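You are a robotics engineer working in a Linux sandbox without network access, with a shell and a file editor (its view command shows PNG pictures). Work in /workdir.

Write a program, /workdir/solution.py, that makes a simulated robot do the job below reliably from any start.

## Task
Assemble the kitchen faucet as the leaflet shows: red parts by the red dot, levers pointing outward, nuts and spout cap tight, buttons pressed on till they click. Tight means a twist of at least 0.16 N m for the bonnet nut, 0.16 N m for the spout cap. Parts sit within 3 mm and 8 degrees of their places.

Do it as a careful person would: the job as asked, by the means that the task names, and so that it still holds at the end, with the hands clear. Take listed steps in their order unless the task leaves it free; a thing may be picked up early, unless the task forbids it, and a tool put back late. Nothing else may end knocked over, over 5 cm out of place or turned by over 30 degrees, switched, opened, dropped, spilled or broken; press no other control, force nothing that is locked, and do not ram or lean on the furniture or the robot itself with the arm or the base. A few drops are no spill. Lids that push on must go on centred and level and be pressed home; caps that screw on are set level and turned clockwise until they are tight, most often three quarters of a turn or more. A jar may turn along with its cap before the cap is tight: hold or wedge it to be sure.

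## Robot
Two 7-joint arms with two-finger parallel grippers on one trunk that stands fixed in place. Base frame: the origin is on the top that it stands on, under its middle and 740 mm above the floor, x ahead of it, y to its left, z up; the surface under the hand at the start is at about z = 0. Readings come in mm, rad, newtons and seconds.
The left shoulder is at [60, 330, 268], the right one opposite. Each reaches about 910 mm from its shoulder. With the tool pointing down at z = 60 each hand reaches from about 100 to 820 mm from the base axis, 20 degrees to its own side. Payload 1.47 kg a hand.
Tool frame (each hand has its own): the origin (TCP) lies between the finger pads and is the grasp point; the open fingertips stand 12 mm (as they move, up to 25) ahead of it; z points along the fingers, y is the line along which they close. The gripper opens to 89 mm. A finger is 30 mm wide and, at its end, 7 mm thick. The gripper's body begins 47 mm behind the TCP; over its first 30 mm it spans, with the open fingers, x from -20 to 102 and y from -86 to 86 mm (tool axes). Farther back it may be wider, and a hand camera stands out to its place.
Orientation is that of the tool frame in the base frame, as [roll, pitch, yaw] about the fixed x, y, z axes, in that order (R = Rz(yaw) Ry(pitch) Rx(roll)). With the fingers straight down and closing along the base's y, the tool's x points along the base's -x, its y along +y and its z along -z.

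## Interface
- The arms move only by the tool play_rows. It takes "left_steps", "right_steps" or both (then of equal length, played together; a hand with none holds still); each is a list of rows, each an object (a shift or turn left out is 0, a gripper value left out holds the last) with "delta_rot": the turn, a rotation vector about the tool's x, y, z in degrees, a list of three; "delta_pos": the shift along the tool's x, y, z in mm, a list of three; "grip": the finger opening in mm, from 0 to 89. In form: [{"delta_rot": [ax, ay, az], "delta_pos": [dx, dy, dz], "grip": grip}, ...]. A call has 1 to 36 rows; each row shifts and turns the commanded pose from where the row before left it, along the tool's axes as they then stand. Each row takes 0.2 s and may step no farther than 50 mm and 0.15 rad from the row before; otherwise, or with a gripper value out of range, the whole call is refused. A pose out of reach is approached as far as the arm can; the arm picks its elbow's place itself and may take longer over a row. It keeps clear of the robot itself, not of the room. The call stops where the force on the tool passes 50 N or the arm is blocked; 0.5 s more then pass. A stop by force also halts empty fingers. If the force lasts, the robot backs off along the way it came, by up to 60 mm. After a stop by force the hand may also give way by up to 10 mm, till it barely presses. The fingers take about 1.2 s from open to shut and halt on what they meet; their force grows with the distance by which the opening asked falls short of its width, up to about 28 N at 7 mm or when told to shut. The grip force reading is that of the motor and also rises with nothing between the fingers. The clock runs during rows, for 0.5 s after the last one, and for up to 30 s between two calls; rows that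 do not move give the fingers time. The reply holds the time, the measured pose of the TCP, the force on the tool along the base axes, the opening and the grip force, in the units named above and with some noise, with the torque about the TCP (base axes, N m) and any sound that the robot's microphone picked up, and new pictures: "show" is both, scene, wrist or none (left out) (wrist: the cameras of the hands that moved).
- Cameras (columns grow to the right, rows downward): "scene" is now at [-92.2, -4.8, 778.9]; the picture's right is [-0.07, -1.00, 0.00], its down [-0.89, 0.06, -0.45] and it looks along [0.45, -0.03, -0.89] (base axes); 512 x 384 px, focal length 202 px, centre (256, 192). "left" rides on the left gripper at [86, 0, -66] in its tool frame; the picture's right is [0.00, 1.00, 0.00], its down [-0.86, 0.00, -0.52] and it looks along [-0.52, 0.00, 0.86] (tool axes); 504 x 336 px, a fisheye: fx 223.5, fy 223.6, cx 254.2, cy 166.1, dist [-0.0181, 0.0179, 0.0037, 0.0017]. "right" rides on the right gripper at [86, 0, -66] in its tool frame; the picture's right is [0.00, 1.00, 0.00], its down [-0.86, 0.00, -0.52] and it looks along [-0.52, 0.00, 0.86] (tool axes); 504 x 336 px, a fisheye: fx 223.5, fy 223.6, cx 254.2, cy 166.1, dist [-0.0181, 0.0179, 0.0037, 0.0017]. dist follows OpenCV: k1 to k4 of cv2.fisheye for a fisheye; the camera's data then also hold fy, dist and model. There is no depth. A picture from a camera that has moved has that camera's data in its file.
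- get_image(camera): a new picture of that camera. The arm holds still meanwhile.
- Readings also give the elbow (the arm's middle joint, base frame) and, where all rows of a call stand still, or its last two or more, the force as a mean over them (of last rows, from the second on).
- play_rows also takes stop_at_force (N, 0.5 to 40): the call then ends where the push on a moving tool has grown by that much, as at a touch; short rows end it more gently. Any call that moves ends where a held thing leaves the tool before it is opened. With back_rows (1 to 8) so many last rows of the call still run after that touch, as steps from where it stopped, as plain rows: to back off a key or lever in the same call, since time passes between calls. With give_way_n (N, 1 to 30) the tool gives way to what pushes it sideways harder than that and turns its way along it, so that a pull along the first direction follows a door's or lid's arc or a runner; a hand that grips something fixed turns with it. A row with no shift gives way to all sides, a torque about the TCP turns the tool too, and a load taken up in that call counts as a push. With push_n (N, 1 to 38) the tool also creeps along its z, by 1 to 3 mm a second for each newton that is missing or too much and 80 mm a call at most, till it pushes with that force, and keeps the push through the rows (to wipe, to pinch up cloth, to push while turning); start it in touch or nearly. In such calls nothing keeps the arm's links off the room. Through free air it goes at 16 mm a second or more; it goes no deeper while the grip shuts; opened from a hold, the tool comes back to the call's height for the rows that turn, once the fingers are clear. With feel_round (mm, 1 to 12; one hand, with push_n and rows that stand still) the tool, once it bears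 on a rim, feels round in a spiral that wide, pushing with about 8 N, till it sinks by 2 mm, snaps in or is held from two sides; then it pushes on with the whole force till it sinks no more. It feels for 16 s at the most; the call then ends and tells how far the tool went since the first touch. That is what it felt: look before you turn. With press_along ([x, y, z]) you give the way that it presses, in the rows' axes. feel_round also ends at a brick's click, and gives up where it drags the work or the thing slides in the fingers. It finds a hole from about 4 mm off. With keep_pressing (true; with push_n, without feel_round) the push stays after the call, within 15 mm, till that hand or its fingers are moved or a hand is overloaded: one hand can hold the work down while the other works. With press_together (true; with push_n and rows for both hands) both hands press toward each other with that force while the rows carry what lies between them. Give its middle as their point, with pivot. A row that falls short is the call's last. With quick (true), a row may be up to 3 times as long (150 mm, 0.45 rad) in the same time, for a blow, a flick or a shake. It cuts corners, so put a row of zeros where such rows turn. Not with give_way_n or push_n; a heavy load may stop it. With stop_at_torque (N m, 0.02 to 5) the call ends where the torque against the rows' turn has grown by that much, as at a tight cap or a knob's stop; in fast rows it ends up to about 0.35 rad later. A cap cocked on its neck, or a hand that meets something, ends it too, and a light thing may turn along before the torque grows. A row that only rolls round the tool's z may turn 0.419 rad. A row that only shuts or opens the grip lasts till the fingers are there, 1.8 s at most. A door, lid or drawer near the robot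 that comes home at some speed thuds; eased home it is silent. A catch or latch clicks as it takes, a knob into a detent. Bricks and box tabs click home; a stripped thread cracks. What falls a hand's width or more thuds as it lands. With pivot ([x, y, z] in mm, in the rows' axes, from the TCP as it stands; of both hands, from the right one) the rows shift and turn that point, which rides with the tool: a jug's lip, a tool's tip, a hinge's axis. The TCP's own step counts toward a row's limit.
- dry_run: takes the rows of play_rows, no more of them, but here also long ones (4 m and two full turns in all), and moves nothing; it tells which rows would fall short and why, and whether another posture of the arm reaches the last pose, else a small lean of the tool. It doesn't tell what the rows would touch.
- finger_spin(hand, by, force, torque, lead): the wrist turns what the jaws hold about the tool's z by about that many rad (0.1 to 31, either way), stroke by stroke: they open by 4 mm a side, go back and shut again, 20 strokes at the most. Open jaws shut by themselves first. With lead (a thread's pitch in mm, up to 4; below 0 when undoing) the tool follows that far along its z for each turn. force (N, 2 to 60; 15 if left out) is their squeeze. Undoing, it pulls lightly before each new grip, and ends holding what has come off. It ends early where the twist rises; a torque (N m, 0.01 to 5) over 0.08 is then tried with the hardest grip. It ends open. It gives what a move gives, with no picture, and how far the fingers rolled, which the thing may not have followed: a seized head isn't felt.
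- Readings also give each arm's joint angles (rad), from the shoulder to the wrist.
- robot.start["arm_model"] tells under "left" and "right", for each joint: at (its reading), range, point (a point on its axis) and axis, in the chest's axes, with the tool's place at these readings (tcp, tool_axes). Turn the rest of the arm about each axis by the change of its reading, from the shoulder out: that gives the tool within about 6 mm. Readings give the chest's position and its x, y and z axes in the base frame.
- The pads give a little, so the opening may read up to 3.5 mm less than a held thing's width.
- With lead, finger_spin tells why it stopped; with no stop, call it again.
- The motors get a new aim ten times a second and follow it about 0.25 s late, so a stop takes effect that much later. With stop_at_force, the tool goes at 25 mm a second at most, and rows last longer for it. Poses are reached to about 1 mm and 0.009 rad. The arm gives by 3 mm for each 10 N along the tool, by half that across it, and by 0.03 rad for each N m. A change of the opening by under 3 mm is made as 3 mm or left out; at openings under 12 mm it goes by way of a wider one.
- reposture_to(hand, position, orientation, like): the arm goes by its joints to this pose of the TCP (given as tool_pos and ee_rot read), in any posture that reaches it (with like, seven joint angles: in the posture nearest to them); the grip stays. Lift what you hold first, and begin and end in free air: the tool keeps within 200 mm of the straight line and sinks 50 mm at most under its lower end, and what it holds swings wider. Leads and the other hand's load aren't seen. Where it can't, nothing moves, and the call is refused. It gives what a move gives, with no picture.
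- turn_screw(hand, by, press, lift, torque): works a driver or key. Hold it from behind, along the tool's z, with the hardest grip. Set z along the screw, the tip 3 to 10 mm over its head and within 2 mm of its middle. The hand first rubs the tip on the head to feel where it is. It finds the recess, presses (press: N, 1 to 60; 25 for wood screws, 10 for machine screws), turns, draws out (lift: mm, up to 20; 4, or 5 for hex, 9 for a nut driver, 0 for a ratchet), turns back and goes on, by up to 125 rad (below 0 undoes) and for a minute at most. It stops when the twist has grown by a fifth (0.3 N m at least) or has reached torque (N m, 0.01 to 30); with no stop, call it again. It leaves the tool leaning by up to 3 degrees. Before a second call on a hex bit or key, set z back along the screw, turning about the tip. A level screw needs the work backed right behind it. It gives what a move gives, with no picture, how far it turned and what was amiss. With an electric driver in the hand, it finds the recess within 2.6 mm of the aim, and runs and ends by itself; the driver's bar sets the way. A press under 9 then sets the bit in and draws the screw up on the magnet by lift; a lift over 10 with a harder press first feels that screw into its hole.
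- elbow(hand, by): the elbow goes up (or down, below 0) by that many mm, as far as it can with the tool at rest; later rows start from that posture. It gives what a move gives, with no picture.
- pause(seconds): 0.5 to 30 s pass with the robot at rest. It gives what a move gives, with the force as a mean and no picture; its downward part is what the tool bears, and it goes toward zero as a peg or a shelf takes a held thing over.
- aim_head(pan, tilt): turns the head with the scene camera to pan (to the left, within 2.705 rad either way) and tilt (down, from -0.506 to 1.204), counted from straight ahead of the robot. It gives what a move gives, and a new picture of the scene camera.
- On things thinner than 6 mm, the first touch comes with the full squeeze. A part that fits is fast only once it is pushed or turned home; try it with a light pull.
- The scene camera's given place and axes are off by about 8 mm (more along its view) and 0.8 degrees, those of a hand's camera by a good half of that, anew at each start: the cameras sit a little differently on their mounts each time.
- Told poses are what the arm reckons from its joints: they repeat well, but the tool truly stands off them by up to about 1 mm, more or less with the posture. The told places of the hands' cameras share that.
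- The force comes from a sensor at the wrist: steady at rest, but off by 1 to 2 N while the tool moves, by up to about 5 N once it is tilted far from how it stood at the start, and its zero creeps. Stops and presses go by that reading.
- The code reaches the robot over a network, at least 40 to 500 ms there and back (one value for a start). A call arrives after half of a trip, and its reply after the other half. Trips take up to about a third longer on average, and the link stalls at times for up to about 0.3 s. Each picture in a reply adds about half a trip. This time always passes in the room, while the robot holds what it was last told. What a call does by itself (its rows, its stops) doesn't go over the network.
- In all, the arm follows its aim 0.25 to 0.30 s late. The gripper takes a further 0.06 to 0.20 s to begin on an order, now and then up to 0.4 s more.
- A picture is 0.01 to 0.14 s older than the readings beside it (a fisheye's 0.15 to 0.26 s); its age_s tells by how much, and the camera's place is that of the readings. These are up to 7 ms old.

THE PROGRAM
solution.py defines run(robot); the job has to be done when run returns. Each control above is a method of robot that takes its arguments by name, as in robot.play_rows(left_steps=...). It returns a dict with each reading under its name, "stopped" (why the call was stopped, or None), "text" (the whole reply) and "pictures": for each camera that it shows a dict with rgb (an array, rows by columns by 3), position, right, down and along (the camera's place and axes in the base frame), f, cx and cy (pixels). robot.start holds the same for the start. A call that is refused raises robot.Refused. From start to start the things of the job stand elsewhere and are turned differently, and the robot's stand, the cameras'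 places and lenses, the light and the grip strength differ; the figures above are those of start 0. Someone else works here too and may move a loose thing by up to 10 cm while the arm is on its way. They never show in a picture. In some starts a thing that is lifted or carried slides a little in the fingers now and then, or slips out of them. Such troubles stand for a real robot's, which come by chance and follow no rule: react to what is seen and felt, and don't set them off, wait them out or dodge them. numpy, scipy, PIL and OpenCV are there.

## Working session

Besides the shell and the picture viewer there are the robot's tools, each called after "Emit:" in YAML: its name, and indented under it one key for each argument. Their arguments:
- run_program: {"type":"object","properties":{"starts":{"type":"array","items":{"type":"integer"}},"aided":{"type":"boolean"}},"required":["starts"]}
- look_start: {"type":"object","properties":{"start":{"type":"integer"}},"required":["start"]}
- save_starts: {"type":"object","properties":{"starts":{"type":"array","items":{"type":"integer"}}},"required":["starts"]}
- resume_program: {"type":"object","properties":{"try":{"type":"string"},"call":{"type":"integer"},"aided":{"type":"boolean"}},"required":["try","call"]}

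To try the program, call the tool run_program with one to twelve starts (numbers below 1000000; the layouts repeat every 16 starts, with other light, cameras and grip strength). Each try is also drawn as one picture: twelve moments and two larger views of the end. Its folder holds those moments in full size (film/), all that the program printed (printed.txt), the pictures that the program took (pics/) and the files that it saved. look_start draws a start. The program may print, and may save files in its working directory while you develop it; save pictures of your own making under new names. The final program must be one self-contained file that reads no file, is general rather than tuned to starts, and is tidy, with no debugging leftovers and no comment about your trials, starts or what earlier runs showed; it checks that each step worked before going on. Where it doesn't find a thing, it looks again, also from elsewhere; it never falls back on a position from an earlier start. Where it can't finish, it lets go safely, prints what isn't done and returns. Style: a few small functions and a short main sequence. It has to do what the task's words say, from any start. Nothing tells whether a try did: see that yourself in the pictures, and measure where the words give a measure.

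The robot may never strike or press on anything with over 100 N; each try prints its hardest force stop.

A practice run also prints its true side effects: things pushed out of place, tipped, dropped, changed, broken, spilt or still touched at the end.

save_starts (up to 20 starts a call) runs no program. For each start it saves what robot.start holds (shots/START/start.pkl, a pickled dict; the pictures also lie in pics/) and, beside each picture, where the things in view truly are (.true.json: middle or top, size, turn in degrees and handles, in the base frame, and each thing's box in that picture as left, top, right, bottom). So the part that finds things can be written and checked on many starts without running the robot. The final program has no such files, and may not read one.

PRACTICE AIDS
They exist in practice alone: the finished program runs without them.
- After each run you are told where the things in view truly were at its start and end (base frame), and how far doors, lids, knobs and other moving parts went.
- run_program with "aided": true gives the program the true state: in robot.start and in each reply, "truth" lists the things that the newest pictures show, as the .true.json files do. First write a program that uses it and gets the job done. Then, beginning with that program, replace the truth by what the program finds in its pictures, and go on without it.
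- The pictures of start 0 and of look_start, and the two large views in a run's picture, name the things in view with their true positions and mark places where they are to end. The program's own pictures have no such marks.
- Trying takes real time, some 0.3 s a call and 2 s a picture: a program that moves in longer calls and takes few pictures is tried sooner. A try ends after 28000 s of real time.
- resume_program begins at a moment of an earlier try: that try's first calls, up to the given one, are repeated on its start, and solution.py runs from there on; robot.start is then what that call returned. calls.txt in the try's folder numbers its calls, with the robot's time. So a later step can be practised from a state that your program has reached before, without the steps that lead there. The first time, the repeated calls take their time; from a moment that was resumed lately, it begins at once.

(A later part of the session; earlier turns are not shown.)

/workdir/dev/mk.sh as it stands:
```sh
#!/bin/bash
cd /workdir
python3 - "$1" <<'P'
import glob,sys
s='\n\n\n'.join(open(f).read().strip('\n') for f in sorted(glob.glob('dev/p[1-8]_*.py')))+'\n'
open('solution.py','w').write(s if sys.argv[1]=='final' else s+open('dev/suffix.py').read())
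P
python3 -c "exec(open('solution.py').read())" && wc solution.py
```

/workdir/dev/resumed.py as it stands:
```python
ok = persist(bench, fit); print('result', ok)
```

```bash
cd /workdir/dev; cat suffix.py; cat state.py; cat resume.txt; cat lg sm; cat rp.py; ls ../runs/030_start3012/state_* ../runs/030_start3022/state_* | xargs -n1 basename | tr '\n' ' '
```

```text
# ======================================================================== dev harness
import pickle as _pk, time as _tm, sys as _sys, traceback as _tb, os as _os, resource as _rs
np.set_printoptions(precision=1, suppress=True, linewidth=220)
_LOG = None
_TAP = None


def log(*a):
    if _LOG:
        _LOG.write(" ".join(map(str, a)) + "\n"); _LOG.flush()


class _Tap:
    def __init__(s, robot):
        s.r, s.start, s.Refused, s.n, s.last, s.truth = robot, robot.start, robot.Refused, 0, robot.start, {}
        s.rec = open('rec.pkl', 'wb')
        s.keep('start', {}, robot.start)

    def keep(s, name, kw, rep):
        r = dict(rep)
        r['pictures'] = {k: {**p, 'rgb': cv2.imencode('.png', p['rgb'])[1]} for k, p in rep.get('pictures', {}).items() if k != 'scene' or s.n}
        _pk.dump((name, kw, r), s.rec); s.rec.flush()

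    def __getattr__(s, name):
        def call(**kw):
            f, names = _sys._getframe(1), []
            while f:
                if f.f_code.co_name not in ('call', 'play', '<genexpr>', 'wrapped', 'run', '_run', '<module>', '<listcomp>', '<lambda>', '_tagged_look', '_resume', 'assemble') and 'solution' in f.f_code.co_filename + 'solution' * (f.f_globals is globals()): names.append(f.f_code.co_name)
                f = f.f_back
            try:
                rep = getattr(s.r, name)(**kw)
            except s.Refused as e:
                log('REFUSED', name, e); _pk.dump((name, kw, str(e)), s.rec); raise
            s.n += 1
            s.keep(name, kw, rep)
            side = kw.get('hand') or ('left' if 'left_steps' in kw else 'right')
            opts = {k: v for k, v in kw.items() if 'steps' not in k and k != 'hand'}
            where = '>'.join(names[:3][::-1])
            if name == 'dry_run':
                if 'every row is in reach' not in rep['text']: log(f'   #{s.n} dry {side[0]} {where}: {rep["text"][:260]!r}')
                return rep
            s.last = rep
            if side + '_tool_pos' not in rep:
                log(f'#{s.n} {name} {opts}'); return rep
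            extra = [l for l in rep['text'].split('\n') if not l.startswith(('left_', 'right_', 'time_s', 'chest', 'head pan', 'left joints', 'right joints')) and l.strip()]
            rows = kw.get(side + '_steps', [])
            e = rep[side + '_ee_rot']
            log(f'#{s.n} t={rep["time_s"]:.0f} {side[0].upper()} {where} {name if name != "play_rows" else len(rows)} {opts or ""} p={np.array(rep[side + "_tool_pos"])} yaw={np.degrees(e[2]):.0f} '
                f'F={np.array(rep[side + "_ft_force"])} Tz={rep[side + "_torque"][2]} g={rep[side + "_finger_gap"]}', ' | '.join(extra)[:330])
            return rep
        return call


def _truth(name, near):
    name = {'red': 'hot', 'blue': 'cold'}.get(name.split()[0], '') + ' ' + name.split()[-1]
    T = [t for t in _TAP.last.get('truth', []) if all(w in t['name'] for w in name.split())]
    if not T:
        return ''
    t = min(T, key=lambda t: norm(np.array(t['centre']) - near))
    return f'truth {t["centre"]} yaw {t.get("yaw")} tilt {t.get("tilt")} err {near - t["centre"]}'


def _say(kind, T):
    m = place_of(T, kind.shape.middle)
    return f'{kind.name} at {m} yaw {heading(T[:3, 0]):.0f} lean {lean_of(T[:3, 2]):.0f} ' + _truth(kind.name, m)


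def _wrap(owner, name, after=None, before=None):
    space = globals() if owner is None else None
    if (space is not None and name not in space) or (space is None and not hasattr(owner, name)):
        return
    f = space[name] if space is not None else getattr(owner, name)

    def wrapped(*a, **k):
        t = _tm.process_time()
        if before: before(*a, **k)
        r = f(*a, **k)
        try:
            log(f'  = {name} [{_tm.process_time() - t:.1f}s]', after(r, *a, **k) if after else '')
        except Exception as e:
            log('  = ', name, 'log failed', repr(e))
        return r
    if space is not None: space[name] = wrapped
    else: setattr(owner, name, wrapped)


exec(open('/workdir/dev/state.py').read())
exec(open('/workdir/dev/hooks.py').read())
exec(open('/workdir/dev/exper.py').read())
_run = run


def run(robot):
    global _LOG, _TAP
    _LOG = open('log.txt', 'w')
    _TAP = _Tap(robot)
    try:
        if robot.start['time_s'] > 1:
            _resume(_TAP)
        else:
            (_experiment() or _run)(_TAP)
    except Exception:
        log(_tb.format_exc()); print(_tb.format_exc()[-900:])
    print('cpu', round(_tm.process_time()), 'mem', _rs.getrusage(0).ru_maxrss // 1024, 'calls', _TAP.n)
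import io as _io, glob as _gl, pickle as _pk, os as _os
def _consts():
    C = dict(FAUCET=FAUCET, RACK=RACK, STAND=STAND, LEAFLET=LEAFLET, TRUNK=TRUNK)
    for k, _ in STEPS: C[k.name] = k; C[k.name + '.shape'] = k.shape
    return C


def _dump(bench):
    names = {id(v): k for k, v in _consts().items()}
    def th(t): return None if t is None else (names.get(id(t.shape)) or vars(t.shape), t.pose, t.kind and t.kind.name, {'views': [v.source for v in t.views]})
    st = dict(time=_TAP.last['time_s'], n=_TAP.n, step=[len(STEPS) - len(bench.todo)], mounts={a.side: a.mount for a in bench.arms}, bias={a.side: a.bias for a in bench.arms},
              faucet=th(bench.faucet), fixtures=[th(t) for t in bench.fixtures], parts=[th(t) for t in bench.parts], views=[v.source for v in bench.views],
              home=getattr(bench, 'home', None), red=bench.red_side, fitted=[(k.name, s, T) for (k, s), T in bench.fitted.items()], unsure=[th(t) for t in bench.unsure if t not in bench.parts], doubt=[bench.parts.index(t) for t in bench.unsure if t in bench.parts])
    _pk.dump(st, open(f'state_{_TAP.n}.pkl', 'wb'))


def _records(folder, cache={}):
    if folder not in cache:
        out, f = [], open(folder + '/rec.pkl', 'rb')
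        while True:
            try: e = _pk.load(f)
            except Exception: break
            if not isinstance(e[2], str): out.append(e)
        cache[folder] = out
    return cache[folder]


def _view(source, mounts):
    r = _records(source[0])[source[1]][2]
    h, p = [(h, p) for h, p in r['pictures'].items() if h != 'scene'][0]
    v = View({**p, 'rgb': cv2.imdecode(p['rgb'], 1)}, mounts[h], r[h + '_finger_gap'])
    v.source, v.hand, v.reply, v.n = source, h, r, source[1]
    return v


def _load(path, robot):
    st, C = _pk.load(open(path, 'rb')), _consts()
    bench = Bench(robot); cache = {}
    def view(s):
        if s not in cache: cache[s] = _view(s, {a.side: a.mount for a in bench.arms})
        return cache[s]
    def th(t):
        if isinstance(t[0], str): shape = C[t[0]]
        else: shape = Shape.__new__(Shape); vars(shape).update(t[0])
        return Thing(shape, t[1], t[2] and C[t[2]], [view(s) for s in t[3].get('views', [])])
    for a in bench.arms:
        a.mount[:], a.bias = st['mounts'][a.side], st['bias'][a.side]
        a.read({**robot.start, 'pictures': {}})
    bench.faucet, bench.fixtures, bench.parts = th(st['faucet']), [th(t) for t in st['fixtures']], [th(t) for t in st['parts']]
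    bench.views = [view(s) for s in st['views']]
    bench.fitted = {(C[k], s): T for k, s, T in st.get('fitted', [])}
    bench.red_side, bench.todo = st.get('red', 1), list(STEPS[(st['step'] or [0])[0]:])
    bench.unsure = [th(t) for t in st.get('unsure', [])] + [bench.parts[i] for i in st.get('doubt', [])]
    bench.home = st.get('home') or _os.path.dirname(path)
    first = _pk.load(open(min(_gl.glob(bench.home + '/state_*.pkl'), key=lambda f: int(f.split('_')[-1][:-4])), 'rb'))
    parts = [th(t) for t in first['parts']]
    ks = [k for k, r in enumerate(_records(bench.home)[:80]) if r[1].get('show') == 'wrist'][:14]
    bench.bare = [view((bench.home, k)).without([p.faces for p in parts]) for k in ks]
    return bench, st


def _resume(robot):
    path = open('/workdir/dev/resume.txt').read().strip()
    bench, st = _load(path, robot)
    log('resumed', path, st['time'], robot.start['time_s'])
    exec(open('/workdir/dev/resumed.py').read(), globals(), dict(bench=bench))
/workdir/runs/030_start3011/state_325.pkl
#!/bin/bash
# usage: lg run start [grep -v pattern]
cat /workdir/runs/$1_start$2/log.txt | grep -v -E "survey>|>park|study_faucet>" | cut -c1-${3:-230}
#!/bin/bash
# usage: sm run start from-pattern to-pattern [width]
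awk "/$3/{f=1} /$4/{if(f)exit} f" /workdir/runs/$1_start$2/log.txt | awk '/= search/{print; c=0; next} /^      /{if(c++<1)print; next} {print}' | grep -E "^(  =|      |!!|====|>>)|squeeze" | grep -v -E "unwind|find_fix|= fit |obstacle.*None|= aim" | sed -E 's/ \[[0-9.]+s\]//; s/ +/ /g' | cut -c1-${5:-200}
"""replay helpers"""
from tools import *
def REC(run,s):
    out=[]; f=open(f'/workdir/runs/{run:03d}_start{s}/rec.pkl','rb')
    while True:
        try: e=pickle.load(f)
        except Exception: return out
        if not isinstance(e[2],str): out.append(e)
def RV(rec,n,M):
    r=rec[n][2]; h,p=[(h,p) for h,p in r['pictures'].items() if h!='scene'][0]
    v=View({**p,'rgb':cv2.imdecode(p['rgb'],1)},M[h],r[h+'_finger_gap']); v.hand=h; v.reply=r; v.n=n; return v
def TRU(rec,n,word): return [t for t in rec[n][2].get('truth',[]) if word in t['name']]
exec(open('/workdir/dev/state.py').read())
records,view_of=_records,_view
class FakeRobot:
    def __init__(s,folder,n=0): s.start={**[r[2] for r in _records(folder)[:n+1] if 'right_finger_gap' in r[2]][-1],'pictures':{}}
def ST(run,s,n=None):
    folder=f'/workdir/runs/{run:03d}_start{s}'
    ns=sorted(int(f.split('_')[-1][:-4]) for f in glob.glob(folder+'/state_*.pkl'))
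    n=ns[-1] if n is None else max(k for k in ns if k<=n)
    b,st=_load(f'{folder}/state_{n}.pkl',FakeRobot(folder,n)); b.M={a.side:a.mount for a in b.arms}; b.folder=folder
    b.V=lambda k:_view((folder,k),b.M)
    return b
state_138.pkl state_171.pkl state_195.pkl state_230.pkl state_286.pkl state_301.pkl state_327.pkl state_357.pkl state_381.pkl state_415.pkl state_478.pkl state_497.pkl state_513.pkl state_540.pkl state_569.pkl state_607.pkl state_626.pkl state_652.pkl state_687.pkl state_741.pkl state_75.pkl state_756.pkl state_783.pkl state_818.pkl state_829.pkl state_862.pkl state_890.pkl state_906.pkl state_919.pkl state_96.pkl state_100.pkl state_1002.pkl state_1032.pkl state_1062.pkl state_119.pkl state_135.pkl state_203.pkl state_219.pkl state_246.pkl state_308.pkl state_329.pkl state_350.pkl state_366.pkl state_457.pkl state_494.pkl state_527.pkl state_548.pkl state_563.pkl state_608.pkl state_659.pkl state_677.pkl state_710.pkl state_733.pkl state_74.pkl state_756.pkl state_796.pkl state_813.pkl state_828.pkl state_856.pkl state_881.pkl state_944.pkl state_965.pkl state_990.pkl 
```

```bash
cd /workdir; grep -v ' dry \|= unwind\|retreat\|reposture' runs/031_start3011/log.txt | cut -c1-200 | sed -n '75,200p'
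```

```text
#181 t=1086 L fit>take>move 1  p=[198.2 319.4  66.5] yaw=-42 F=[-0.2 -0.6 -0.1] Tz=-0.05 g=55.1 
#182 t=1088 L fit>take>move 9 {'stop_at_force': 8} p=[185.6 329.8  45.7] yaw=-42 F=[-0.2 -0.6 -0.3] Tz=-0.04 g=55.1 left hand out of reach, approached as far as the arm can: row 7 (row 7: the arm woul
#183 t=1089 L fit>take>move 4 {'stop_at_force': 8} p=[185.7 329.7  45.8] yaw=-42 F=[-0.3 -0.5 -0.2] Tz=-0.03 g=55.1 left hand out of reach, approached as far as the arm can: row 1 (row 1: the arm woul
#184 t=1090 L fit>take>move 4 {'stop_at_force': 8} p=[185.7 329.7  45.8] yaw=-42 F=[-0.3 -0.5 -0.3] Tz=-0.04 g=55.1 left hand out of reach, approached as far as the arm can: row 1 (row 1: the arm woul
!! the fingers did not get round the nut
#185 t=1091 L persist>let_go>move 3  p=[207.5 310.7  81. ] yaw=-42 F=[-0.3 -0.6  0. ] Tz=-0.05 g=55.1 
======== FIT nut after call 185
#202 t=1115 L look_around>overlook>travel 18  p=[259.3 372.9 198.9] yaw=12 F=[-0.3 -0.3 -0.7] Tz=0.02 g=88.7 
#203 t=1116 L look_around>overlook>look 1 {'show': 'wrist'} p=[259.3 372.9 199.1] yaw=12 F=[-0.3 -0.3 -0.7] Tz=0.02 g=88.7 
#205 t=1122 L look_around>peek>travel 25  p=[294.5 380.3 130.2] yaw=-98 F=[-0.5 -0.1 -0.1] Tz=0.01 g=88.7 
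#206 t=1123 L look_around>peek>look 1 {'show': 'wrist'} p=[294.5 380.3 130.2] yaw=-98 F=[-0.4 -0.1 -0.1] Tz=0.01 g=88.7 
#208 t=1128 L look_around>peek>travel 21  p=[294.9 379.9 130.1] yaw=12 F=[ 0.  -0.4 -0.1] Tz=0.03 g=88.7 
#209 t=1129 L look_around>peek>look 1 {'show': 'wrist'} p=[295.  379.9 130.2] yaw=12 F=[-0.1 -0.4  0. ] Tz=0.02 g=88.7 
#211 t=1135 L look_around>peek>travel 21  p=[294.6 379.3 130.3] yaw=122 F=[-0.2  0.1 -0.1] Tz=0.03 g=88.7 
#212 t=1136 L look_around>peek>look 1 {'show': 'wrist'} p=[294.5 379.3 130.3] yaw=122 F=[-0.2  0.  -0.2] Tz=0.03 g=88.7 
  = search [19.7s] nut [  0.8 191.7] [320.8 511.7] views 4
      52 [0.69, 1.0] nut at [160.8 351.7  17.1] yaw -131 lean 90 truth [161.0, 351.0, 17.0] yaw -41.0 tilt 90 err [-0.2  0.7  0.1]
      51 [0.73, 1.0] nut at [161.  351.7  17.4] yaw 50 lean 90 truth [161.0, 351.0, 17.0] yaw -41.0 tilt 90 err [-0.   0.7  0.4]
      27 [0.5, 1.0] nut at [161.7 351.8  18.1] yaw 51 lean 90 truth [161.0, 351.0, 17.0] yaw -41.0 tilt 90 err [0.7 0.8 1.1]
      27 [0.47, 0.98] nut at [163.6 353.1  20. ] yaw -131 lean 94 truth [161.0, 351.0, 17.0] yaw -41.0 tilt 90 err [2.6 2.1 3. ]
  = obstacle [0.1s] None
#243 t=1206 L take>approach>travel 15  p=[193.4 389.2  76.3] yaw=50 F=[-0.2 -0.1  0.4] Tz=0.02 g=33.1 
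  = approach [1.3s] left square False handle 2 open 33.120000000000005 polar [ 16.7 115.8  35.  -21.9  34.4 213.2] part in tool [-0.  -7.6 23.4] lean 90
#244 t=1207 L take>sight>look 1 {'show': 'wrist'} p=[193.6 389.2  76.4] yaw=50 F=[-0.2 -0.1  0.4] Tz=0.02 g=33.1 
  = sight [1.8s] nut at [160.9 351.6  17.4] yaw -132 lean 90 truth [161.0, 351.0, 17.0] yaw -41.0 tilt 90 err [-0.1  0.6  0.4] merit 0.68
#263 t=1236 L take>approach>travel 15  p=[194.1 388.4  75.8] yaw=48 F=[-0.5 -0.3  0. ] Tz=0.02 g=33.1 
  = approach [0.8s] left square False handle 2 open 33.120000000000005 polar [ 16.5 115.5  35.2 -21.1  33.9 212. ] part in tool [-0.   7.6 23.2] lean 90
#264 t=1237 L take>sight>look 1 {'show': 'wrist'} p=[194.3 388.5  75.9] yaw=48 F=[-0.2 -0.2  0.1] Tz=0.02 g=33.1 
  = sight [1.8s] nut at [161.3 351.6  17.5] yaw 49 lean 90 truth [161.0, 351.0, 17.0] yaw -41.0 tilt 90 err [0.3 0.6 0.5] merit 0.70
#275 t=1260 L take>approach>travel 22  p=[214.5 309.2  56.1] yaw=138 F=[ 0. -1.  0.] Tz=-0.09 g=55.1 
  = approach [0.7s] left square False handle 1 open 55 polar [  4.  117.4  29.4  41.9  43.  314.6] part in tool [ 3.8 -0.  30.5] lean 30
#276 t=1262 L take>sight>look 1 {'show': 'wrist'} p=[214.6 309.2  56.1] yaw=138 F=[ 0.  -1.   0.2] Tz=-0.09 g=55.1 
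  = sight [1.7s] nut at [161.2 351.4  17.2] yaw 49 lean 90 truth [161.0, 351.0, 17.0] yaw -41.0 tilt 90 err [0.2 0.4 0.2] merit 0.75
#277 t=1264 L fit>take>move 1  p=[203.8 313.7  50.3] yaw=139 F=[-0.1 -0.9  0.3] Tz=-0.08 g=55.1 
#278 t=1266 L fit>take>move 9 {'stop_at_force': 8} p=[185.9 328.4  36. ] yaw=139 F=[-0.3 -1.4  0.2] Tz=-0.15 g=55.1 left hand out of reach, approached as far as the arm can: row 7 (row 7: the arm woul
#279 t=1267 L fit>take>move 3 {'stop_at_force': 8} p=[185.9 328.3  36.1] yaw=139 F=[-0.4 -1.5  0.2] Tz=-0.16 g=55.1 left hand out of reach, approached as far as the arm can: row 1 (row 1: the arm woul
#280 t=1268 L fit>take>move 3 {'stop_at_force': 8} p=[185.9 328.3  36.1] yaw=139 F=[-0.3 -1.4  0.1] Tz=-0.15 g=55.1 left hand out of reach, approached as far as the arm can: row 1 (row 1: the arm woul
!! the fingers did not get round the nut
#281 t=1270 L persist>let_go>move 4  p=[215.7 302.5  58.9] yaw=139 F=[-0.3 -1.1 -0.1] Tz=-0.12 g=55.1 
======== FIT nut after call 281
#285 t=1284 R look_around>overlook>travel 36  p=[274.9 108.  209. ] yaw=64 F=[-0.2  0.3 -0.5] Tz=-0.01 g=88.7 
#286 t=1286 R look_around>overlook>travel 6  p=[135.2 165.7 193.8] yaw=81 F=[ 0.1  0.  -0.3] Tz=0.01 g=88.7 
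#287 t=1287 R look_around>overlook>look 1 {'show': 'wrist'} p=[135.4 165.7 193.8] yaw=81 F=[ 0.  -0.1 -0.2] Tz=0.01 g=88.7 
#292 t=1306 L look_around>peek>travel 32  p=[294.9 378.3 132.8] yaw=-98 F=[ 0.  -0.1  0. ] Tz=0.04 g=88.7 
#293 t=1307 L look_around>peek>look 1 {'show': 'wrist'} p=[294.9 378.4 132.8] yaw=-98 F=[ 0.  -0.2  0. ] Tz=0.03 g=88.7 
#295 t=1312 L look_around>peek>travel 21  p=[294.4 378.4 129.1] yaw=12 F=[ 0.  -0.2 -0.3] Tz=0.05 g=88.7 
#296 t=1313 L look_around>peek>look 1 {'show': 'wrist'} p=[294.4 378.4 129.1] yaw=12 F=[ 0.1 -0.3 -0.3] Tz=0.05 g=88.7 
#298 t=1318 L look_around>peek>travel 21  p=[294.5 378.3 130.4] yaw=122 F=[-0.2 -0.5 -0.3] Tz=0.04 g=88.7 
#299 t=1320 L look_around>peek>look 1 {'show': 'wrist'} p=[294.6 378.3 130.5] yaw=122 F=[-0.2 -0.5 -0.3] Tz=0.04 g=88.7 
  = search [24.0s] nut [  1.2 191.4] [321.2 511.4] views 4
      54 [0.72, 0.98] nut at [160.8 351.9  16.7] yaw -132 lean 89 truth [161.0, 351.0, 17.0] yaw -41.0 tilt 90 err [-0.2  0.9 -0.3]
      53 [0.71, 0.99] nut at [160.8 351.9  16.9] yaw -132 lean 89 truth [161.0, 351.0, 17.0] yaw -41.0 tilt 90 err [-0.2  0.9 -0.1]
      33 [0.53, 0.95] nut at [159.4 349.2  18.7] yaw -130 lean 91 truth [161.0, 351.0, 17.0] yaw -41.0 tilt 90 err [-1.6 -1.8  1.7]
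      27 [0.48, 0.91] nut at [157.9 348.   18.5] yaw -127 lean 89 truth [161.0, 351.0, 17.0] yaw -41.0 tilt 90 err [-3.1 -3.   1.5]
  = obstacle [0.3s] None
#327 t=1395 L take>approach>travel 15  p=[193.3 387.7  76.7] yaw=49 F=[-0.3 -0.4  0.1] Tz=0.02 g=32.5 
  = approach [1.3s] left square False handle 2 open 33.120000000000005 polar [ 16.5 115.7  34.6 -20.6  34.7 212.2] part in tool [-0.   7.6 23.2] lean 90
#328 t=1396 L take>sight>look 1 {'show': 'wrist'} p=[193.4 387.7  76.8] yaw=49 F=[-0.3 -0.3  0.2] Tz=0.03 g=32.5 
  = sight [2.1s] nut at [160.8 351.4  17.2] yaw -132 lean 89 truth [161.0, 351.0, 17.0] yaw -41.0 tilt 90 err [-0.2  0.4  0.2] merit 0.71
#329 t=1399 L fit>take>move 1  p=[190.5 383.1  67. ] yaw=49 F=[ 0.  -0.2  0.3] Tz=0.01 g=32.5 
#330 t=1402 L fit>take>move 9 {'stop_at_force': 8} p=[171.4 363.1  35. ] yaw=49 F=[-0.3 -0.3  0.4] Tz=0.03 g=32.5 
#331 t=1403 L close_on>squeeze>grip 1  p=[171.4 363.2  35. ] yaw=49 F=[-0.3 -0.3  0.6] Tz=0.03 g=15.1 
#333 t=1405 L persist>fit>lift 4  p=[188.9 382.5  70.6] yaw=49 F=[-0.1 -0.2 -0.1] Tz=0.02 g=15.1 
#334 t=1406 L fit>lift>look 1 {'show': 'wrist'} p=[188.9 382.2  70.4] yaw=49 F=[-0.4 -0.1 -0.2] Tz=0.04 g=15.1 
  = check_hold [0.1s] held [-0.8  7.6 23.6] lean 90.0 moved [ 0.1  0.4 -0.   0.  -0.  -0. ] merit 0.50 nut at [178.1 370.6  53.4] yaw -132 lean 89 truth [178.0, 371.0, 53.0] yaw 142.0 tilt 90 err [ 0.
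  = fit [29.1s] 
#336 t=1411 L let_go>put_down>travel 19  p=[324.  406.9  74.4] yaw=-0 F=[-0.3 -0.9 -0.7] Tz=0.01 g=15.1 
#337 t=1415 L let_go>put_down>move 14 {'stop_at_force': 5} p=[324.5 407.6  33.9] yaw=-0 F=[ 0.  -1.2 -0.2] Tz=0.02 g=15.1 
  = put_down [0.4s] nut at [323.7 425.8  18.9] yaw 115 lean 40 truth [324.0, 426.0, 18.0] yaw 41.0 tilt 139 err [-0.3 -0.2  0.9] foot 0.8 polar [ 16.4 275.6  34.2  47.5 -14.2 163.5]
#338 t=1416 L let_go>release>grip 1  p=[324.3 407.6  33.7] yaw=-0 F=[-0.2 -1.  -0.4] Tz=0.02 g=29.3 
#339 t=1418 L persist>let_go>move 4  p=[323.5 367.   67.5] yaw=-0 F=[ 0.1 -0.8 -0.2] Tz=0.05 g=29.3 
======== FIT nut after call 339
#341 t=1422 L look_around>overlook>travel 14  p=[269.5 407.1 197.8] yaw=20 F=[-0.1 -0.3 -0.1] Tz=0.05 g=88.7 
#342 t=1423 L look_around>overlook>look 1 {'show': 'wrist'} p=[269.6 407.  197.7] yaw=20 F=[ 0.  -0.3 -0.1] Tz=0.07 g=88.7 
#344 t=1428 L look_around>peek>travel 18  p=[323.7 425.1 129.7] yaw=-90 F=[-0.2 -0.3 -0.5] Tz=0.06 g=88.7 
#345 t=1429 L look_around>peek>look 1 {'show': 'wrist'} p=[323.7 425.2 129.8] yaw=-90 F=[-0.1 -0.1 -0.6] Tz=0.06 g=88.7 
#347 t=1434 L look_around>peek>travel 21  p=[323.4 425.5 130.1] yaw=20 F=[-0.1 -0.1 -0.2] Tz=0.06 g=88.7 
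#348 t=1436 L look_around>peek>look 1 {'show': 'wrist'} p=[323.5 425.5 130.2] yaw=20 F=[-0.2 -0.1 -0.3] Tz=0.06 g=88.7 
#350 t=1441 L look_around>peek>travel 21  p=[323.8 425.4 129.8] yaw=130 F=[-0.4  0.  -0.3] Tz=0.05 g=88.7 
#351 t=1442 L look_around>peek>look 1 {'show': 'wrist'} p=[323.8 425.5 129.8] yaw=130 F=[-0.5  0.  -0.3] Tz=0.05 g=88.7 
  = search [50.1s] nut [163.7 265.8] [483.7 585.8] views 4
      77 [0.83, 0.96] nut at [321.3 420.1   8.2] yaw 49 lean 179 truth [322.0, 420.0, 8.0] yaw 49.0 tilt 180 err [-0.7  0.1  0.2]
      76 [0.83, 0.93] nut at [321.4 420.4   8.3] yaw 49 lean 178 truth [322.0, 420.0, 8.0] yaw 49.0 tilt 180 err [-0.6  0.4  0.3]
      55 [0.72, 1.0] nut at [321.3 420.3   7.6] yaw 49 lean 0 truth [322.0, 420.0, 8.0] yaw 49.0 tilt 180 err [-0.7  0.3 -0.4]
      55 [0.72, 1.0] nut at [321.3 420.3   7.6] yaw 49 lean 0 truth [322.0, 420.0, 8.0] yaw 49.0 tilt 180 err [-0.7  0.3 -0.4]
  = obstacle [0.7s] None
#359 t=1490 R take>approach>travel 30  p=[342.4 362.2  58.6] yaw=109 F=[ 0.3  0.3 -0.2] Tz=0.04 g=54.8 
  = approach [1.2s] right square False handle 1 open 55 polar [ 70.  781.6  28.7  37.3 -45.4 218.9] part in tool [-2.5  0.  20.9] lean 120
#360 t=1491 R take>sight>look 1 {'show': 'wrist'} p=[342.4 362.1  58.8] yaw=109 F=[ 0.1  0.4 -0.2] Tz=0.02 g=54.8 
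  = sight [0.8s] nut at [320.7 420.    8.3] yaw 49 lean 178 truth [322.0, 420.0, 8.0] yaw 49.0 tilt 180 err [-1.3  0.   0.3] merit 0.78
#361 t=1493 R fit>take>move 1  p=[337.8 368.3  47.6] yaw=111 F=[0.  0.1 0. ] Tz=0.0 g=54.8 
#362 t=1496 R fit>take>move 9 {'stop_at_force': 8} p=[327.  403.2  29.5] yaw=111 F=[0.3 0.2 0. ] Tz=0.05 g=54.8 
#363 t=1497 R fit>take>move 1 {'stop_at_force': 8} p=[325.3 403.3  27.7] yaw=111 F=[0.  0.3 0.1] Tz=0.01 g=54.8 
#364 t=1498 R close_on>squeeze>grip 1  p=[325.9 403.5  27.8] yaw=112 F=[-0.2  0.4  0.3] Tz=0.01 g=39.1 
#366 t=1500 R persist>fit>lift 4  p=[336.6 370.4  51.9] yaw=111 F=[ 0.   0.5 -0.3] Tz=0.01 g=39.1 
#367 t=1501 R fit>lift>look 1 {'show': 'wrist'} p=[336.7 370.5  51.7] yaw=111 F=[ 0.   0.4 -0.2] Tz=0.0 g=39.1 
  = check_hold [0.1s] held [-2.1 -0.  20.5] lean 120.0 moved [ 0.1 -0.1 -0.2  0.   0.  -0. ] merit 0.70 nut at [331.3 387.2  32.6] yaw 49 lean 178 truth [332.0, 387.0, 32.0] yaw 49.0 tilt 180 err [-0.
  = fit [53.6s] 
#369 t=1510 R let_go>put_down>travel 36  p=[ 430.3 -455.   127. ] yaw=-8 F=[ 0.2  0.1 -0.6] Tz=0.01 g=39.1 
#370 t=1513 R let_go>put_down>travel 10  p=[ 291.1 -524.2   73.4] yaw=-40 F=[ 0.2 -0.1 -0.4] Tz=0.0 g=39.1 
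#371 t=1517 R let_go>put_down>move 15 {'stop_at_force': 5} p=[ 291.9 -524.7   31.8] yaw=-40 F=[0.3 0.2 0.7] Tz=0.02 g=39.1 stopped in row 15 (right hand): the force on the tool changed by as much as w
  = put_down [0.7s] nut at [ 274.5 -510.2   18.8] yaw -135 lean 80 truth [275.0, -510.0, 18.0] yaw -138.0 tilt 79 err [-0.5 -0.2  0.8] foot 0.7 polar [-40.  302.3  31.9  -0.2  39.8 180.2]
#372 t=1518 R let_go>release>grip 1  p=[ 291.9 -524.7   31.7] yaw=-40 F=[ 0.3  0.1 -0.1] Tz=0.02 g=53.1 
#373 t=1520 R persist>let_go>move 4  p=[ 318.7 -548.3   74.2] yaw=-40 F=[ 0.4  0.7 -0.1] Tz=0.06 g=53.1 
======== FIT nut after call 373
#375 t=1525 R look_around>overlook>travel 14  p=[ 231.1 -472.6  198.6] yaw=-40 F=[ 0.  -0.1 -0.2] Tz=0.01 g=88.7 
#376 t=1526 R look_around>overlook>look 1 {'show': 'wrist'} p=[ 231.2 -472.7  198.6] yaw=-40 F=[-0.1 -0.1 -0.1] Tz=0.02 g=88.7 
#378 t=1532 R look_around>peek>travel 24  p=[ 275.1 -510.3  129.4] yaw=-150 F=[0.2 0.2 0.1] Tz=0.01 g=88.7 
#379 t=1533 R look_around>peek>look 1 {'show': 'wrist'} p=[ 275.  -510.3  129.4] yaw=-150 F=[0.  0.3 0. ] Tz=0.01 g=88.7 
#381 t=1538 R look_around>peek>travel 21  p=[ 274.9 -509.8  129.3] yaw=-40 F=[ 0.3  0.3 -0.3] Tz=0.0 g=88.7 
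#382 t=1539 R look_around>peek>look 1 {'show': 'wrist'} p=[ 274.9 -509.8  129.2] yaw=-40 F=[ 0.4  0.3 -0.3] Tz=0.0 g=88.7 
#384 t=1544 R look_around>peek>travel 21  p=[ 275.  -510.1  129.4] yaw=70 F=[0.3 0.2 0. ] Tz=0.01 g=88.7 
#385 t=1545 R look_around>peek>look 1 {'show': 'wrist'} p=[ 274.9 -510.   129.3] yaw=70 F=[0.2 0.2 0. ] Tz=0.0 g=88.7 
  = search [48.8s] nut [ 114.5 -670.2] [ 434.5 -350.2] views 4
      48 [0.74, 0.99] nut at [ 272.5 -508.4   17.3] yaw -132 lean 90 truth [273.0, -509.0, 17.0] yaw -131.0 tilt 90 err [-0.5  0.6  0.3]
      48 [0.74, 0.98] nut at [ 272.4 -508.4   17.3] yaw -131 lean 89 truth [273.0, -509.0, 17.0] yaw -131.0 tilt 90 err [-0.6  0.6  0.3]
      24 [0.49, 0.85] nut at [ 269.4 -513.6   20. ] yaw -130 lean 94 truth [273.0, -509.0, 17.0] yaw -131.0 tilt 90 err [-3.6 -4.6  3. ]
      21 [0.47, 0.89] nut at [ 269.2 -513.5   20.3] yaw -133 lean 95 truth [273.0, -509.0, 17.0] yaw -131.0 tilt 90 err [-3.8 -4.5  3.3]
  = obstacle [0.2s] None
#388 t=1582 R take>approach>travel 23  p=[ 262.  -500.8   93.4] yaw=-42 F=[0.5 0.3 0. ] Tz=-0.02 g=54.8 
  = approach [0.3s] right square False handle 1 open 55 polar [-40.1 273.6  40.1   0.8  -9.7 178. ] part in tool [ 7.4 -0.  24.5] lean 80
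#389 t=1583 R take>sight>look 1 {'show': 'wrist'} p=[ 262.1 -500.9   93.6] yaw=-42 F=[0.5 0.4 0. ] Tz=-0.02 g=54.8 
  = sight [1.7s] nut at [ 272.4 -508.5   17.4] yaw -131 lean 91 truth [273.0, -509.0, 17.0] yaw -131.0 tilt 90 err [-0.6  0.5  0.4] merit 0.66
#390 t=1586 R fit>take>move 1  p=[ 263.9 -500.1   81.8] yaw=-41 F=[0.1 0.2 0. ] Tz=-0.01 g=54.8 
#391 t=1588 R fit>take>move 9 {'stop_at_force': 8} p=[ 270.1 -505.3   39.8] yaw=-41 F=[0.2 0.5 0. ] Tz=-0.02 g=54.8 
#392 t=1590 R close_on>squeeze>grip 1  p=[ 270.3 -505.4   41.7] yaw=-41 F=[-1.1  2.4  6.2] Tz=-0.03 g=38.0 
```

```bash
cd /workdir; dev/mk.sh; cat dev/hooks.py | head -80
```

```text
 1716 10555 82571 solution.py
def _parts(b): return ''.join('\n      ' + _say(p.kind, p.pose) for p in b.parts)
_wrap(Bench, 'find_faucet', lambda r, b: f'{untwist(b.faucet.pose)}')
_wrap(Bench, 'study_faucet', lambda r, b: f'{untwist(b.faucet.pose)} red {b.red_side} mounts {[untwist(a.mount) for a in b.arms]}')
_wrap(Bench, 'find_fixtures', lambda r, b: f'{[untwist(f.pose)[[0, 1, 5]] for f in b.fixtures]}')
_wrap(Bench, 'find_parts', lambda r, b, w: f'missing {[k.name for k in b.missing()]}' + _parts(b))
_wrap(Bench, 'search', lambda r, b, kind, groups, lo, hi, seat=None, guesses=(): f'{kind.name} {lo} {hi} views {len(b.views)}' + ''.join(f'\n      {b.evidence(t):.0f} {np.round(b.rate(t), 2).tolist()} ' + _say(kind, t.pose) for t in r[:4]))
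_wrap(None, 'obstacle', lambda r, b, p, s: r and _say(r.kind, r.pose))
_wrap(None, 'approach', lambda r, b, p, s: f'{r.arm.side} square {r.square} handle {p.kind.handles.index(r.handle)} open {r.opening} polar {r.arm.polar(p.pose @ r.grip)} part in tool {inv(r.grip)[:3, 3]} lean {lean_of(-r.grip[:3, 2]):.0f}')
_wrap(None, 'sight', lambda r, b, arm, p: _say(p.kind, p.pose) + f' merit {merit(p.shape, p.pose, [arm.view], b.faces(p.middle, p)):.2f}')
_held = []
_wrap(None, 'check_hold', lambda r, arm, view: f'held {arm.held[:3, 3]} lean {lean_of(-arm.held[:3, 2]):.1f} moved {untwist(inv(_held.pop()) @ arm.held)} merit {merit(arm.load.shape, view.tool @ arm.held, [view]):.2f} ' + _say(arm.load.kind, view.tool @ arm.held), before=lambda arm, view: _held.append(arm.held))
_wrap(None, 'aim', lambda r, b, arm, seat: f'goal {r[:3, 3]} part {place_of(r @ arm.held, np.zeros(3))}')
_wrap(None, 'lower', lambda r, arm, goal: f'{r} above goal {arm.pose[:3, 3] - goal[:3, 3]}')
_wrap(None, 'press', lambda r, arm, top, o, f: f'height {r:.1f}')
_wrap(None, 'put_down', lambda r, b, arm: f'{_say(arm.load.kind, arm.load.pose)} foot {arm.load.points[:, 2].min():.1f} polar {arm.polar(arm.pose)}')
def _insp(r, b, arm, kind, seat):
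    F = faucet_in(b, [arm.view])
    return f'off seat {untwist(inv(seat) @ r)} merit {merit(kind.shape, F @ r, [arm.view], [apply(F, b.faucet.shape.faces)]):.2f} ' + _say(kind, b.faucet.pose @ r) + (' SPOUT ' + _truth('swivel spout', np.zeros(3)) if kind is CAP else '')
_wrap(None, 'inspect', _insp)
def _spout(b, arm, tag):
    arm.look(); log('   ', tag, [(t['name'], t['centre'], t['yaw'], t['tilt']) for t in _TAP.last.get('truth', []) if 'spout' in t['name']])
_wrap(None, 'swivel_spout', lambda r, b: _spout(b, min(b.arms, key=lambda a: a.pose[2, 3]), 'swivelled'))
_wrap(Bench, 'unwind', lambda r, b, arm: f'{r} {arm.side}')
_wrap(None, 'fit', before=lambda b: (log('======== FIT', b.todo[0][0].name, 'after call', _TAP.n), _dump(b)))
_look = Arm.look
def _tagged_look(arm, *a, **k):
    v = _look(arm, *a, **k); v.source = (_os.getcwd(), _TAP.n); return v
Arm.look = _tagged_look
_print = print
def print(*a):
    log('!!' if not str(a[0]).startswith('fitted') else '>>', *a)
    if not str(a[0]).startswith('fitted'): _print(f'#{_TAP.n}', *a)
```

Emit:
run_program:
  starts: [4000,4001,4002,4003,4004,4005,4006,4007]
  aided: true

```text
start 4000: the program ran to its end; ended at 1588 s after 677 calls; force stops 0; side effects: none; picture: runs/032_start4000/film.png
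truly, at the start (base frame, mm): hot cartridge middle [476.0, 135.0, 30.0], turned 133.0 degrees; bell cover middle [268.0, 302.0, 20.0], turned 67.0 degrees; lever handle middle [186.0, -110.0, 8.0], turned -4.0 degrees; cold cartridge middle [489.0, -53.0, 30.0], turned -104.0 degrees; bell cover middle [506.0, 253.0, 20.0], turned 169.0 degrees; lever handle middle [145.0, -169.0, 8.0], turned -169.0 degrees; spray diverter middle [419.0, 362.0, 14.0], turned -9.0 degrees; bearing ring middle [342.0, 343.0, 5.0], turned 91.0 degrees; swivel spout middle [375.0, -396.0, 29.0], turned 144.0 degrees; bonnet nut middle [173.0, 4.0, 8.0], turned -149.0 degrees; hot button middle [202.0, -262.0, 6.0], turned 75.0 degrees; bonnet nut middle [299.0, 65.0, 8.0], turned 24.0 degrees; cold button middle [178.0, -219.0, 6.0], turned -17.0 degrees; spout cap middle [339.0, -264.0, 16.0], turned 27.0 degrees; leaflet middle [654.0, -36.0, 133.0], turned -83.0 degrees
truly, at the end (base frame, mm): bell cover middle [400.0, -151.0, 82.0], turned 9.0 degrees; lever handle middle [400.0, 78.0, 110.0], turned 90.0 degrees; cold cartridge middle [400.0, -152.0, 93.0], turned -90.0 degrees; bell cover middle [401.0, 52.0, 82.0], turned 163.0 degrees; lever handle middle [399.0, -178.0, 109.0], turned -91.0 degrees; spray diverter middle [401.0, -50.0, 122.0], turned -54.0 degrees; bearing ring middle [401.0, -50.0, 67.0], turned 49.0 degrees; swivel spout middle [330.0, -50.0, 114.0], turned -91.0 degrees; hot button middle [400.0, 52.0, 125.0], turned 94.0 degrees; cold button middle [400.0, -152.0, 125.0], turned -46.0 degrees; spout cap middle [400.0, -50.0, 128.0], turned 159.0 degrees
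#256 the bell has slipped out
#274 the bell is not where it was
#677 cpu 301 mem 356 calls 677

start 4001: the program ran to its end; ended at 1168 s after 557 calls; force stops 0; side effects: none; picture: runs/032_start4001/film.png
truly, at the start (base frame, mm): hot cartridge middle [310.0, -158.0, 30.0], turned -86.0 degrees; bell cover middle [242.0, 310.0, 20.0], turned -61.0 degrees; cold cartridge middle [246.0, 204.0, 30.0], turned -160.0 degrees; bell cover middle [205.0, -16.0, 20.0], turned 155.0 degrees; lever handle middle [312.0, -409.0, 8.0], turned -81.0 degrees; spray diverter middle [302.0, 197.0, 14.0], turned -35.0 degrees; bearing ring middle [343.0, 318.0, 5.0], turned 97.0 degrees; swivel spout middle [509.0, -385.0, 24.0], turned 174.0 degrees; bonnet nut middle [224.0, 112.0, 8.0], turned 129.0 degrees; hot button middle [132.0, -192.0, 6.0], turned -57.0 degrees; bonnet nut middle [67.0, 103.0, 8.0], turned -165.0 degrees; cold button middle [254.0, -146.0, 6.0], turned -179.0 degrees; spout cap middle [286.0, -259.0, 16.0], turned -167.0 degrees; leaflet middle [602.0, 8.0, 133.0], turned -81.0 degrees
truly, at the end (base frame, mm): bell cover middle [401.0, -152.0, 82.0], turned -121.0 degrees; lever handle middle [400.0, 78.0, 110.0], turned 90.0 degrees; cold cartridge middle [400.0, -152.0, 93.0], turned -90.0 degrees; bell cover middle [400.0, 53.0, 82.0], turned 140.0 degrees; lever handle middle [400.0, -179.0, 110.0], turned -90.0 degrees; spray diverter middle [401.0, -50.0, 122.0], turned -35.0 degrees; bearing ring middle [401.0, -50.0, 67.0], turned 52.0 degrees; swivel spout middle [330.0, -49.0, 114.0], turned -91.0 degrees; hot button middle [400.0, 52.0, 125.0], turned -72.0 degrees; cold button middle [400.0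, -152.0, 125.0], turned -179.0 degrees; spout cap middle [400.0, -50.0, 128.0], turned -44.0 degrees
#557 cpu 146 mem 354 calls 557

start 4002: the program ran to its end; ended at 1389 s after 626 calls; force stops 0; side effects: none; picture: runs/032_start4002/film.png
truly, at the start (base frame, mm): hot cartridge middle [137.0, 124.0, 30.0], turned -140.0 degrees; bell cover middle [127.0, -88.0, 20.0], turned -140.0 degrees; lever handle middle [103.0, -453.0, 8.0], turned -140.0 degrees; cold cartridge middle [334.0, 67.0, 30.0], turned -176.0 degrees; bell cover middle [307.0, 170.0, 20.0], turned -58.0 degrees; lever handle middle [496.0, -304.0, 8.0], turned 101.0 degrees; spray diverter middle [271.0, 51.0, 14.0], turned 156.0 degrees; bearing ring middle [314.0, 262.0, 5.0], turned 26.0 degrees; swivel spout middle [343.0, -517.0, 25.0], turned -43.0 degrees; bonnet nut middle [208.0, -133.0, 8.0], turned -27.0 degrees; hot button middle [161.0, -310.0, 6.0], turned -57.0 degrees; bonnet nut middle [189.0, -11.0, 8.0], turned -3.0 degrees; cold button middle [239.0, -341.0, 6.0], turned 51.0 degrees; spout cap middle [326.0, -162.0, 16.0], turned 157.0 degrees; leaflet middle [659.0, -184.0, 133.0], turned -90.0 degrees
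truly, at the end (base frame, mm): hot cartridge middle [400.0, -48.0, 93.0], turned -89.0 degrees; bell cover middle [401.0, -252.0, 82.0], turned 160.0 degrees; lever handle middle [401.0, -279.0, 109.0], turned -90.0 degrees; cold cartridge middle [400.0, -252.0, 93.0], turned -90.0 degrees; bell cover middle [401.0, -49.0, 82.0], turned -59.0 degrees; lever handle middle [400.0, -22.0, 110.0], turned 91.0 degrees; bearing ring middle [401.0, -150.0, 67.0], turned -19.0 degrees; swivel spout middle [330.0, -150.0, 114.0], turned -91.0 degrees; hot button middle [400.0, -48.0, 125.0], turned -60.0 degrees; cold button middle [400.0, -252.0, 125.0], turned 67.0 degrees; spout cap middle [400.0, -150.0, 128.0], turned 39.0 degrees
#626 cpu 233 mem 358 calls 626

start 4003: the program ran to its end; ended at 1284 s after 627 calls; force stops 0; side effects: none; picture: runs/032_start4003/film.png
truly, at the start (base frame, mm): hot cartridge middle [188.0, 189.0, 30.0], turned 42.0 degrees; bell cover middle [92.0, 50.0, 20.0], turned 95.0 degrees; lever handle middle [283.0, -1.0, 8.0], turned -173.0 degrees; cold cartridge middle [462.0, 286.0, 30.0], turned 33.0 degrees; bell cover middle [579.0, 212.0, 20.0], turned -159.0 degrees; lever handle middle [332.0, -402.0, 8.0], turned 169.0 degrees; spray diverter middle [350.0, 262.0, 14.0], turned 167.0 degrees; bearing ring middle [494.0, 3.0, 5.0], turned 79.0 degrees; swivel spout middle [440.0, -372.0, 25.0], turned -141.0 degrees; bonnet nut middle [156.0, -18.0, 8.0], turned -88.0 degrees; hot button middle [180.0, -305.0, 6.0], turned -139.0 degrees; bonnet nut middle [304.0, 156.0, 8.0], turned 94.0 degrees; cold button middle [146.0, -235.0, 6.0], turned 29.0 degrees; spout cap middle [315.0, -298.0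, 16.0], turned 63.0 degrees
truly, at the end (base frame, mm): hot cartridge middle [400.0, 52.0, 93.0], turned 90.0 degrees; bell cover middle [400.0, -153.0, 82.0], turned 78.0 degrees; lever handle middle [400.0, 78.0, 110.0], turned 90.0 degrees; bell cover middle [400.0, 52.0, 82.0], turned 171.0 degrees; lever handle middle [400.0, -179.0, 110.0], turned -90.0 degrees; bearing ring middle [401.0, -51.0, 67.0], turned 32.0 degrees; swivel spout middle [330.0, -50.0, 114.0], turned -91.0 degrees; spout cap middle [400.0, -50.0, 128.0], turned -147.0 degrees
#627 cpu 206 mem 350 calls 627

start 4004: the program ran to its end; ended at 1576 s after 626 calls; force stops 0; side effects: none; picture: runs/032_start4004/film.png
truly, at the start (base frame, mm): hot cartridge middle [107.0, 140.0, 30.0], turned 133.0 degrees; bell cover middle [289.0, 253.0, 20.0], turned -110.0 degrees; lever handle middle [61.0, -196.0, 8.0], turned 57.0 degrees; cold cartridge middle [300.0, 82.0, 30.0], turned -138.0 degrees; bell cover middle [320.0, 402.0, 20.0], turned -31.0 degrees; lever handle middle [185.0, -327.0, 8.0], turned -69.0 degrees; spray diverter middle [319.0, 148.0, 14.0], turned -1.0 degrees; bearing ring middle [297.0, 501.0, 5.0], turned 123.0 degrees; swivel spout middle [475.0, -229.0, 24.0], turned -69.0 degrees; bonnet nut middle [256.0, 20.0, 8.0], turned 174.0 degrees; hot button middle [187.0, -93.0, 6.0], turned -120.0 degrees; bonnet nut middle [182.0, 222.0, 8.0], turned -21.0 degrees; cold button middle [182.0, -37.0, 6.0], turned -102.0 degrees; spout cap middle [309.0, -162.0, 16.0], turned -81.0 degrees; leaflet middle [601.0, 167.0, 133.0], turned -103.0 degrees
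truly, at the end (base frame, mm): hot cartridge middle [400.0, 152.0, 93.0], turned 91.0 degrees; bell cover middle [400.0, 153.0, 82.0], turned -108.0 degrees; lever handle middle [400.0, -79.0, 110.0], turned -90.0 degrees; bell cover middle [401.0, -52.0, 82.0], turned -76.0 degrees; lever handle middle [400.0, 178.0, 110.0], turned 90.0 degrees; bearing ring middle [401.0, 49.0, 67.0], turned 30.0 degrees; swivel spout middle [330.0, 51.0, 114.0], turned -92.0 degrees; hot button middle [400.0, 152.0, 125.0], turned -118.0 degrees; cold button middle [400.0, -52.0, 125.0], turned -131.0 degrees; spout cap middle [400.0, 50.0, 128.0], turned 27.0 degrees
#626 cpu 282 mem 349 calls 626

start 4005: the program ran to its end; ended at 2025 s after 800 calls; force stops 0; side effects: none; picture: runs/032_start4005/film.png
truly, at the start (base frame, mm): hot cartridge middle [459.0, 304.0, 30.0], turned 69.0 degrees; bell cover middle [282.0, 371.0, 20.0], turned 93.0 degrees; lever handle middle [219.0, -172.0, 8.0], turned 86.0 degrees; cold cartridge middle [215.0, 297.0, 30.0], turned 73.0 degrees; bell cover middle [506.0, 435.0, 20.0], turned -43.0 degrees; lever handle middle [313.0, -320.0, 8.0], turned -93.0 degrees; spray diverter middle [340.0, 376.0, 14.0], turned 52.0 degrees; bearing ring middle [226.0, 72.0, 5.0], turned -127.0 degrees; swivel spout middle [438.0, -330.0, 55.0], turned -10.0 degrees; bonnet nut middle [77.0, 61.0, 8.0], turned -180.0 degrees; hot button middle [131.0, -211.0, 6.0], turned -62.0 degrees; bonnet nut middle [232.0, 219.0, 8.0], turned 22.0 degrees; cold button middle [294.0, -32.0, 6.0], turned 149.0 degrees; spout cap middle [278.0, -224.0, 16.0], turned -156.0 degrees; leaflet middle [620.0, 122.0, 133.0], turned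 -88.0 degrees
truly, at the end (base frame, mm): bell cover middle [400.0, 103.0, 82.0], turned 43.0 degrees; lever handle middle [401.0, -129.0, 110.0], turned -88.0 degrees; bell cover middle [400.0, -103.0, 82.0], turned -90.0 degrees; lever handle middle [400.0, 128.0, 110.0], turned 90.0 degrees; bearing ring middle [401.0, 0.0, 67.0], turned -127.0 degrees; swivel spout middle [330.0, 0.0, 114.0], turned -91.0 degrees; hot button middle [400.0, 102.0, 125.0], turned 12.0 degrees; cold button middle [400.0, -102.0, 125.0], turned -108.0 degrees; spout cap middle [400.0, 0.0, 128.0], turned -37.0 degrees
#123 the red cartridge does not go in
#614 the lever has slipped out
#800 cpu 418 mem 347 calls 800

start 4006: the program ran to its end; ended at 2787 s after 1164 calls; force stops 0; side effects: none; picture: runs/032_start4006/film.png
truly, at the start (base frame, mm): hot cartridge middle [483.0, 21.0, 30.0], turned -26.0 degrees; bell cover middle [306.0, 221.0, 20.0], turned 19.0 degrees; lever handle middle [158.0, -405.0, 8.0], turned 52.0 degrees; cold cartridge middle [487.0, 270.0, 30.0], turned -169.0 degrees; bell cover middle [266.0, -84.0, 20.0], turned -112.0 degrees; lever handle middle [331.0, -393.0, 8.0], turned 59.0 degrees; spray diverter middle [357.0, 350.0, 14.0], turned 46.0 degrees; bearing ring middle [105.0, 62.0, 5.0], turned 103.0 degrees; swivel spout middle [495.0, -382.0, 31.0], turned 64.0 degrees; bonnet nut middle [299.0, 27.0, 8.0], turned -86.0 degrees; hot button middle [181.0, -194.0, 6.0], turned 8.0 degrees; bonnet nut middle [205.0, 336.0, 8.0], turned 27.0 degrees; cold button middle [150.0, -236.0, 6.0], turned 22.0 degrees; spout cap middle [315.0, -301.0, 16.0], turned 176.0 degrees; leaflet middle [638.0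, 13.0, 133.0], turned -95.0 degrees
truly, at the end (base frame, mm): bell cover middle [401.0, -152.0, 82.0], turned -28.0 degrees; lever handle middle [400.0, -178.0, 109.0], turned -92.0 degrees; bell cover middle [401.0, 52.0, 82.0], turned -112.0 degrees; lever handle middle [401.0, 78.0, 109.0], turned 90.0 degrees; bearing ring middle [401.0, -51.0, 67.0], turned 41.0 degrees; swivel spout middle [330.0, -50.0, 114.0], turned -91.0 degrees; hot button middle [306.0, -473.0, 6.0], turned -109.0 degrees; spout cap middle [400.0, -50.0, 128.0], turned -32.0 degrees
#329 the bell is not where it was
#724 the red button does not go in
#775 the red button does not go in
#1103 the red button does not go in
#1164 not done: red button, blue button
#1164 cpu 489 mem 351 calls 1164

start 4007: the program ran to its end; ended at 1333 s after 636 calls; force stops 0; side effects: none; picture: runs/032_start4007/film.png
truly, at the start (base frame, mm): hot cartridge middle [332.0, 229.0, 30.0], turned -174.0 degrees; bell cover middle [587.0, 56.0, 20.0], turned -42.0 degrees; lever handle middle [298.0, -136.0, 8.0], turned 16.0 degrees; cold cartridge middle [328.0, -192.0, 30.0], turned 174.0 degrees; bell cover middle [327.0, 83.0, 20.0], turned 125.0 degrees; lever handle middle [136.0, -543.0, 8.0], turned 61.0 degrees; spray diverter middle [209.0, -94.0, 14.0], turned -171.0 degrees; bearing ring middle [228.0, 232.0, 5.0], turned -13.0 degrees; swivel spout middle [352.0, -511.0, 24.0], turned 171.0 degrees; bonnet nut middle [214.0, -14.0, 8.0], turned -122.0 degrees; hot button middle [299.0, -293.0, 6.0], turned -120.0 degrees; bonnet nut middle [189.0, 165.0, 8.0], turned -134.0 degrees; cold button middle [197.0, -149.0, 6.0], turned -83.0 degrees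; spout cap middle [193.0, -237.0, 16.0], turned -6.0 degrees; leaflet middle [615.0, -252.0, 133.0], turned -90.0 degrees
truly, at the end (base frame, mm): hot cartridge middle [400.0, -48.0, 93.0], turned 90.0 degrees; bell cover middle [400.0, -252.0, 82.0], turned -72.0 degrees; lever handle middle [400.0, -22.0, 110.0], turned 91.0 degrees; bell cover middle [401.0, -49.0, 82.0], turned 124.0 degrees; lever handle middle [400.0, -278.0, 110.0], turned -91.0 degrees; bearing ring middle [400.0, -150.0, 67.0], turned -57.0 degrees; swivel spout middle [330.0, -150.0, 114.0], turned -90.0 degrees; hot button middle [400.0, -48.0, 125.0], turned -45.0 degrees; cold button middle [400.0, -252.0, 125.0], turned -99.0 degrees; spout cap middle [400.0, -150.0, 128.0], turned 102.0 degrees
#188 the nut has slipped out
#636 cpu 272 mem 349 calls 636
```

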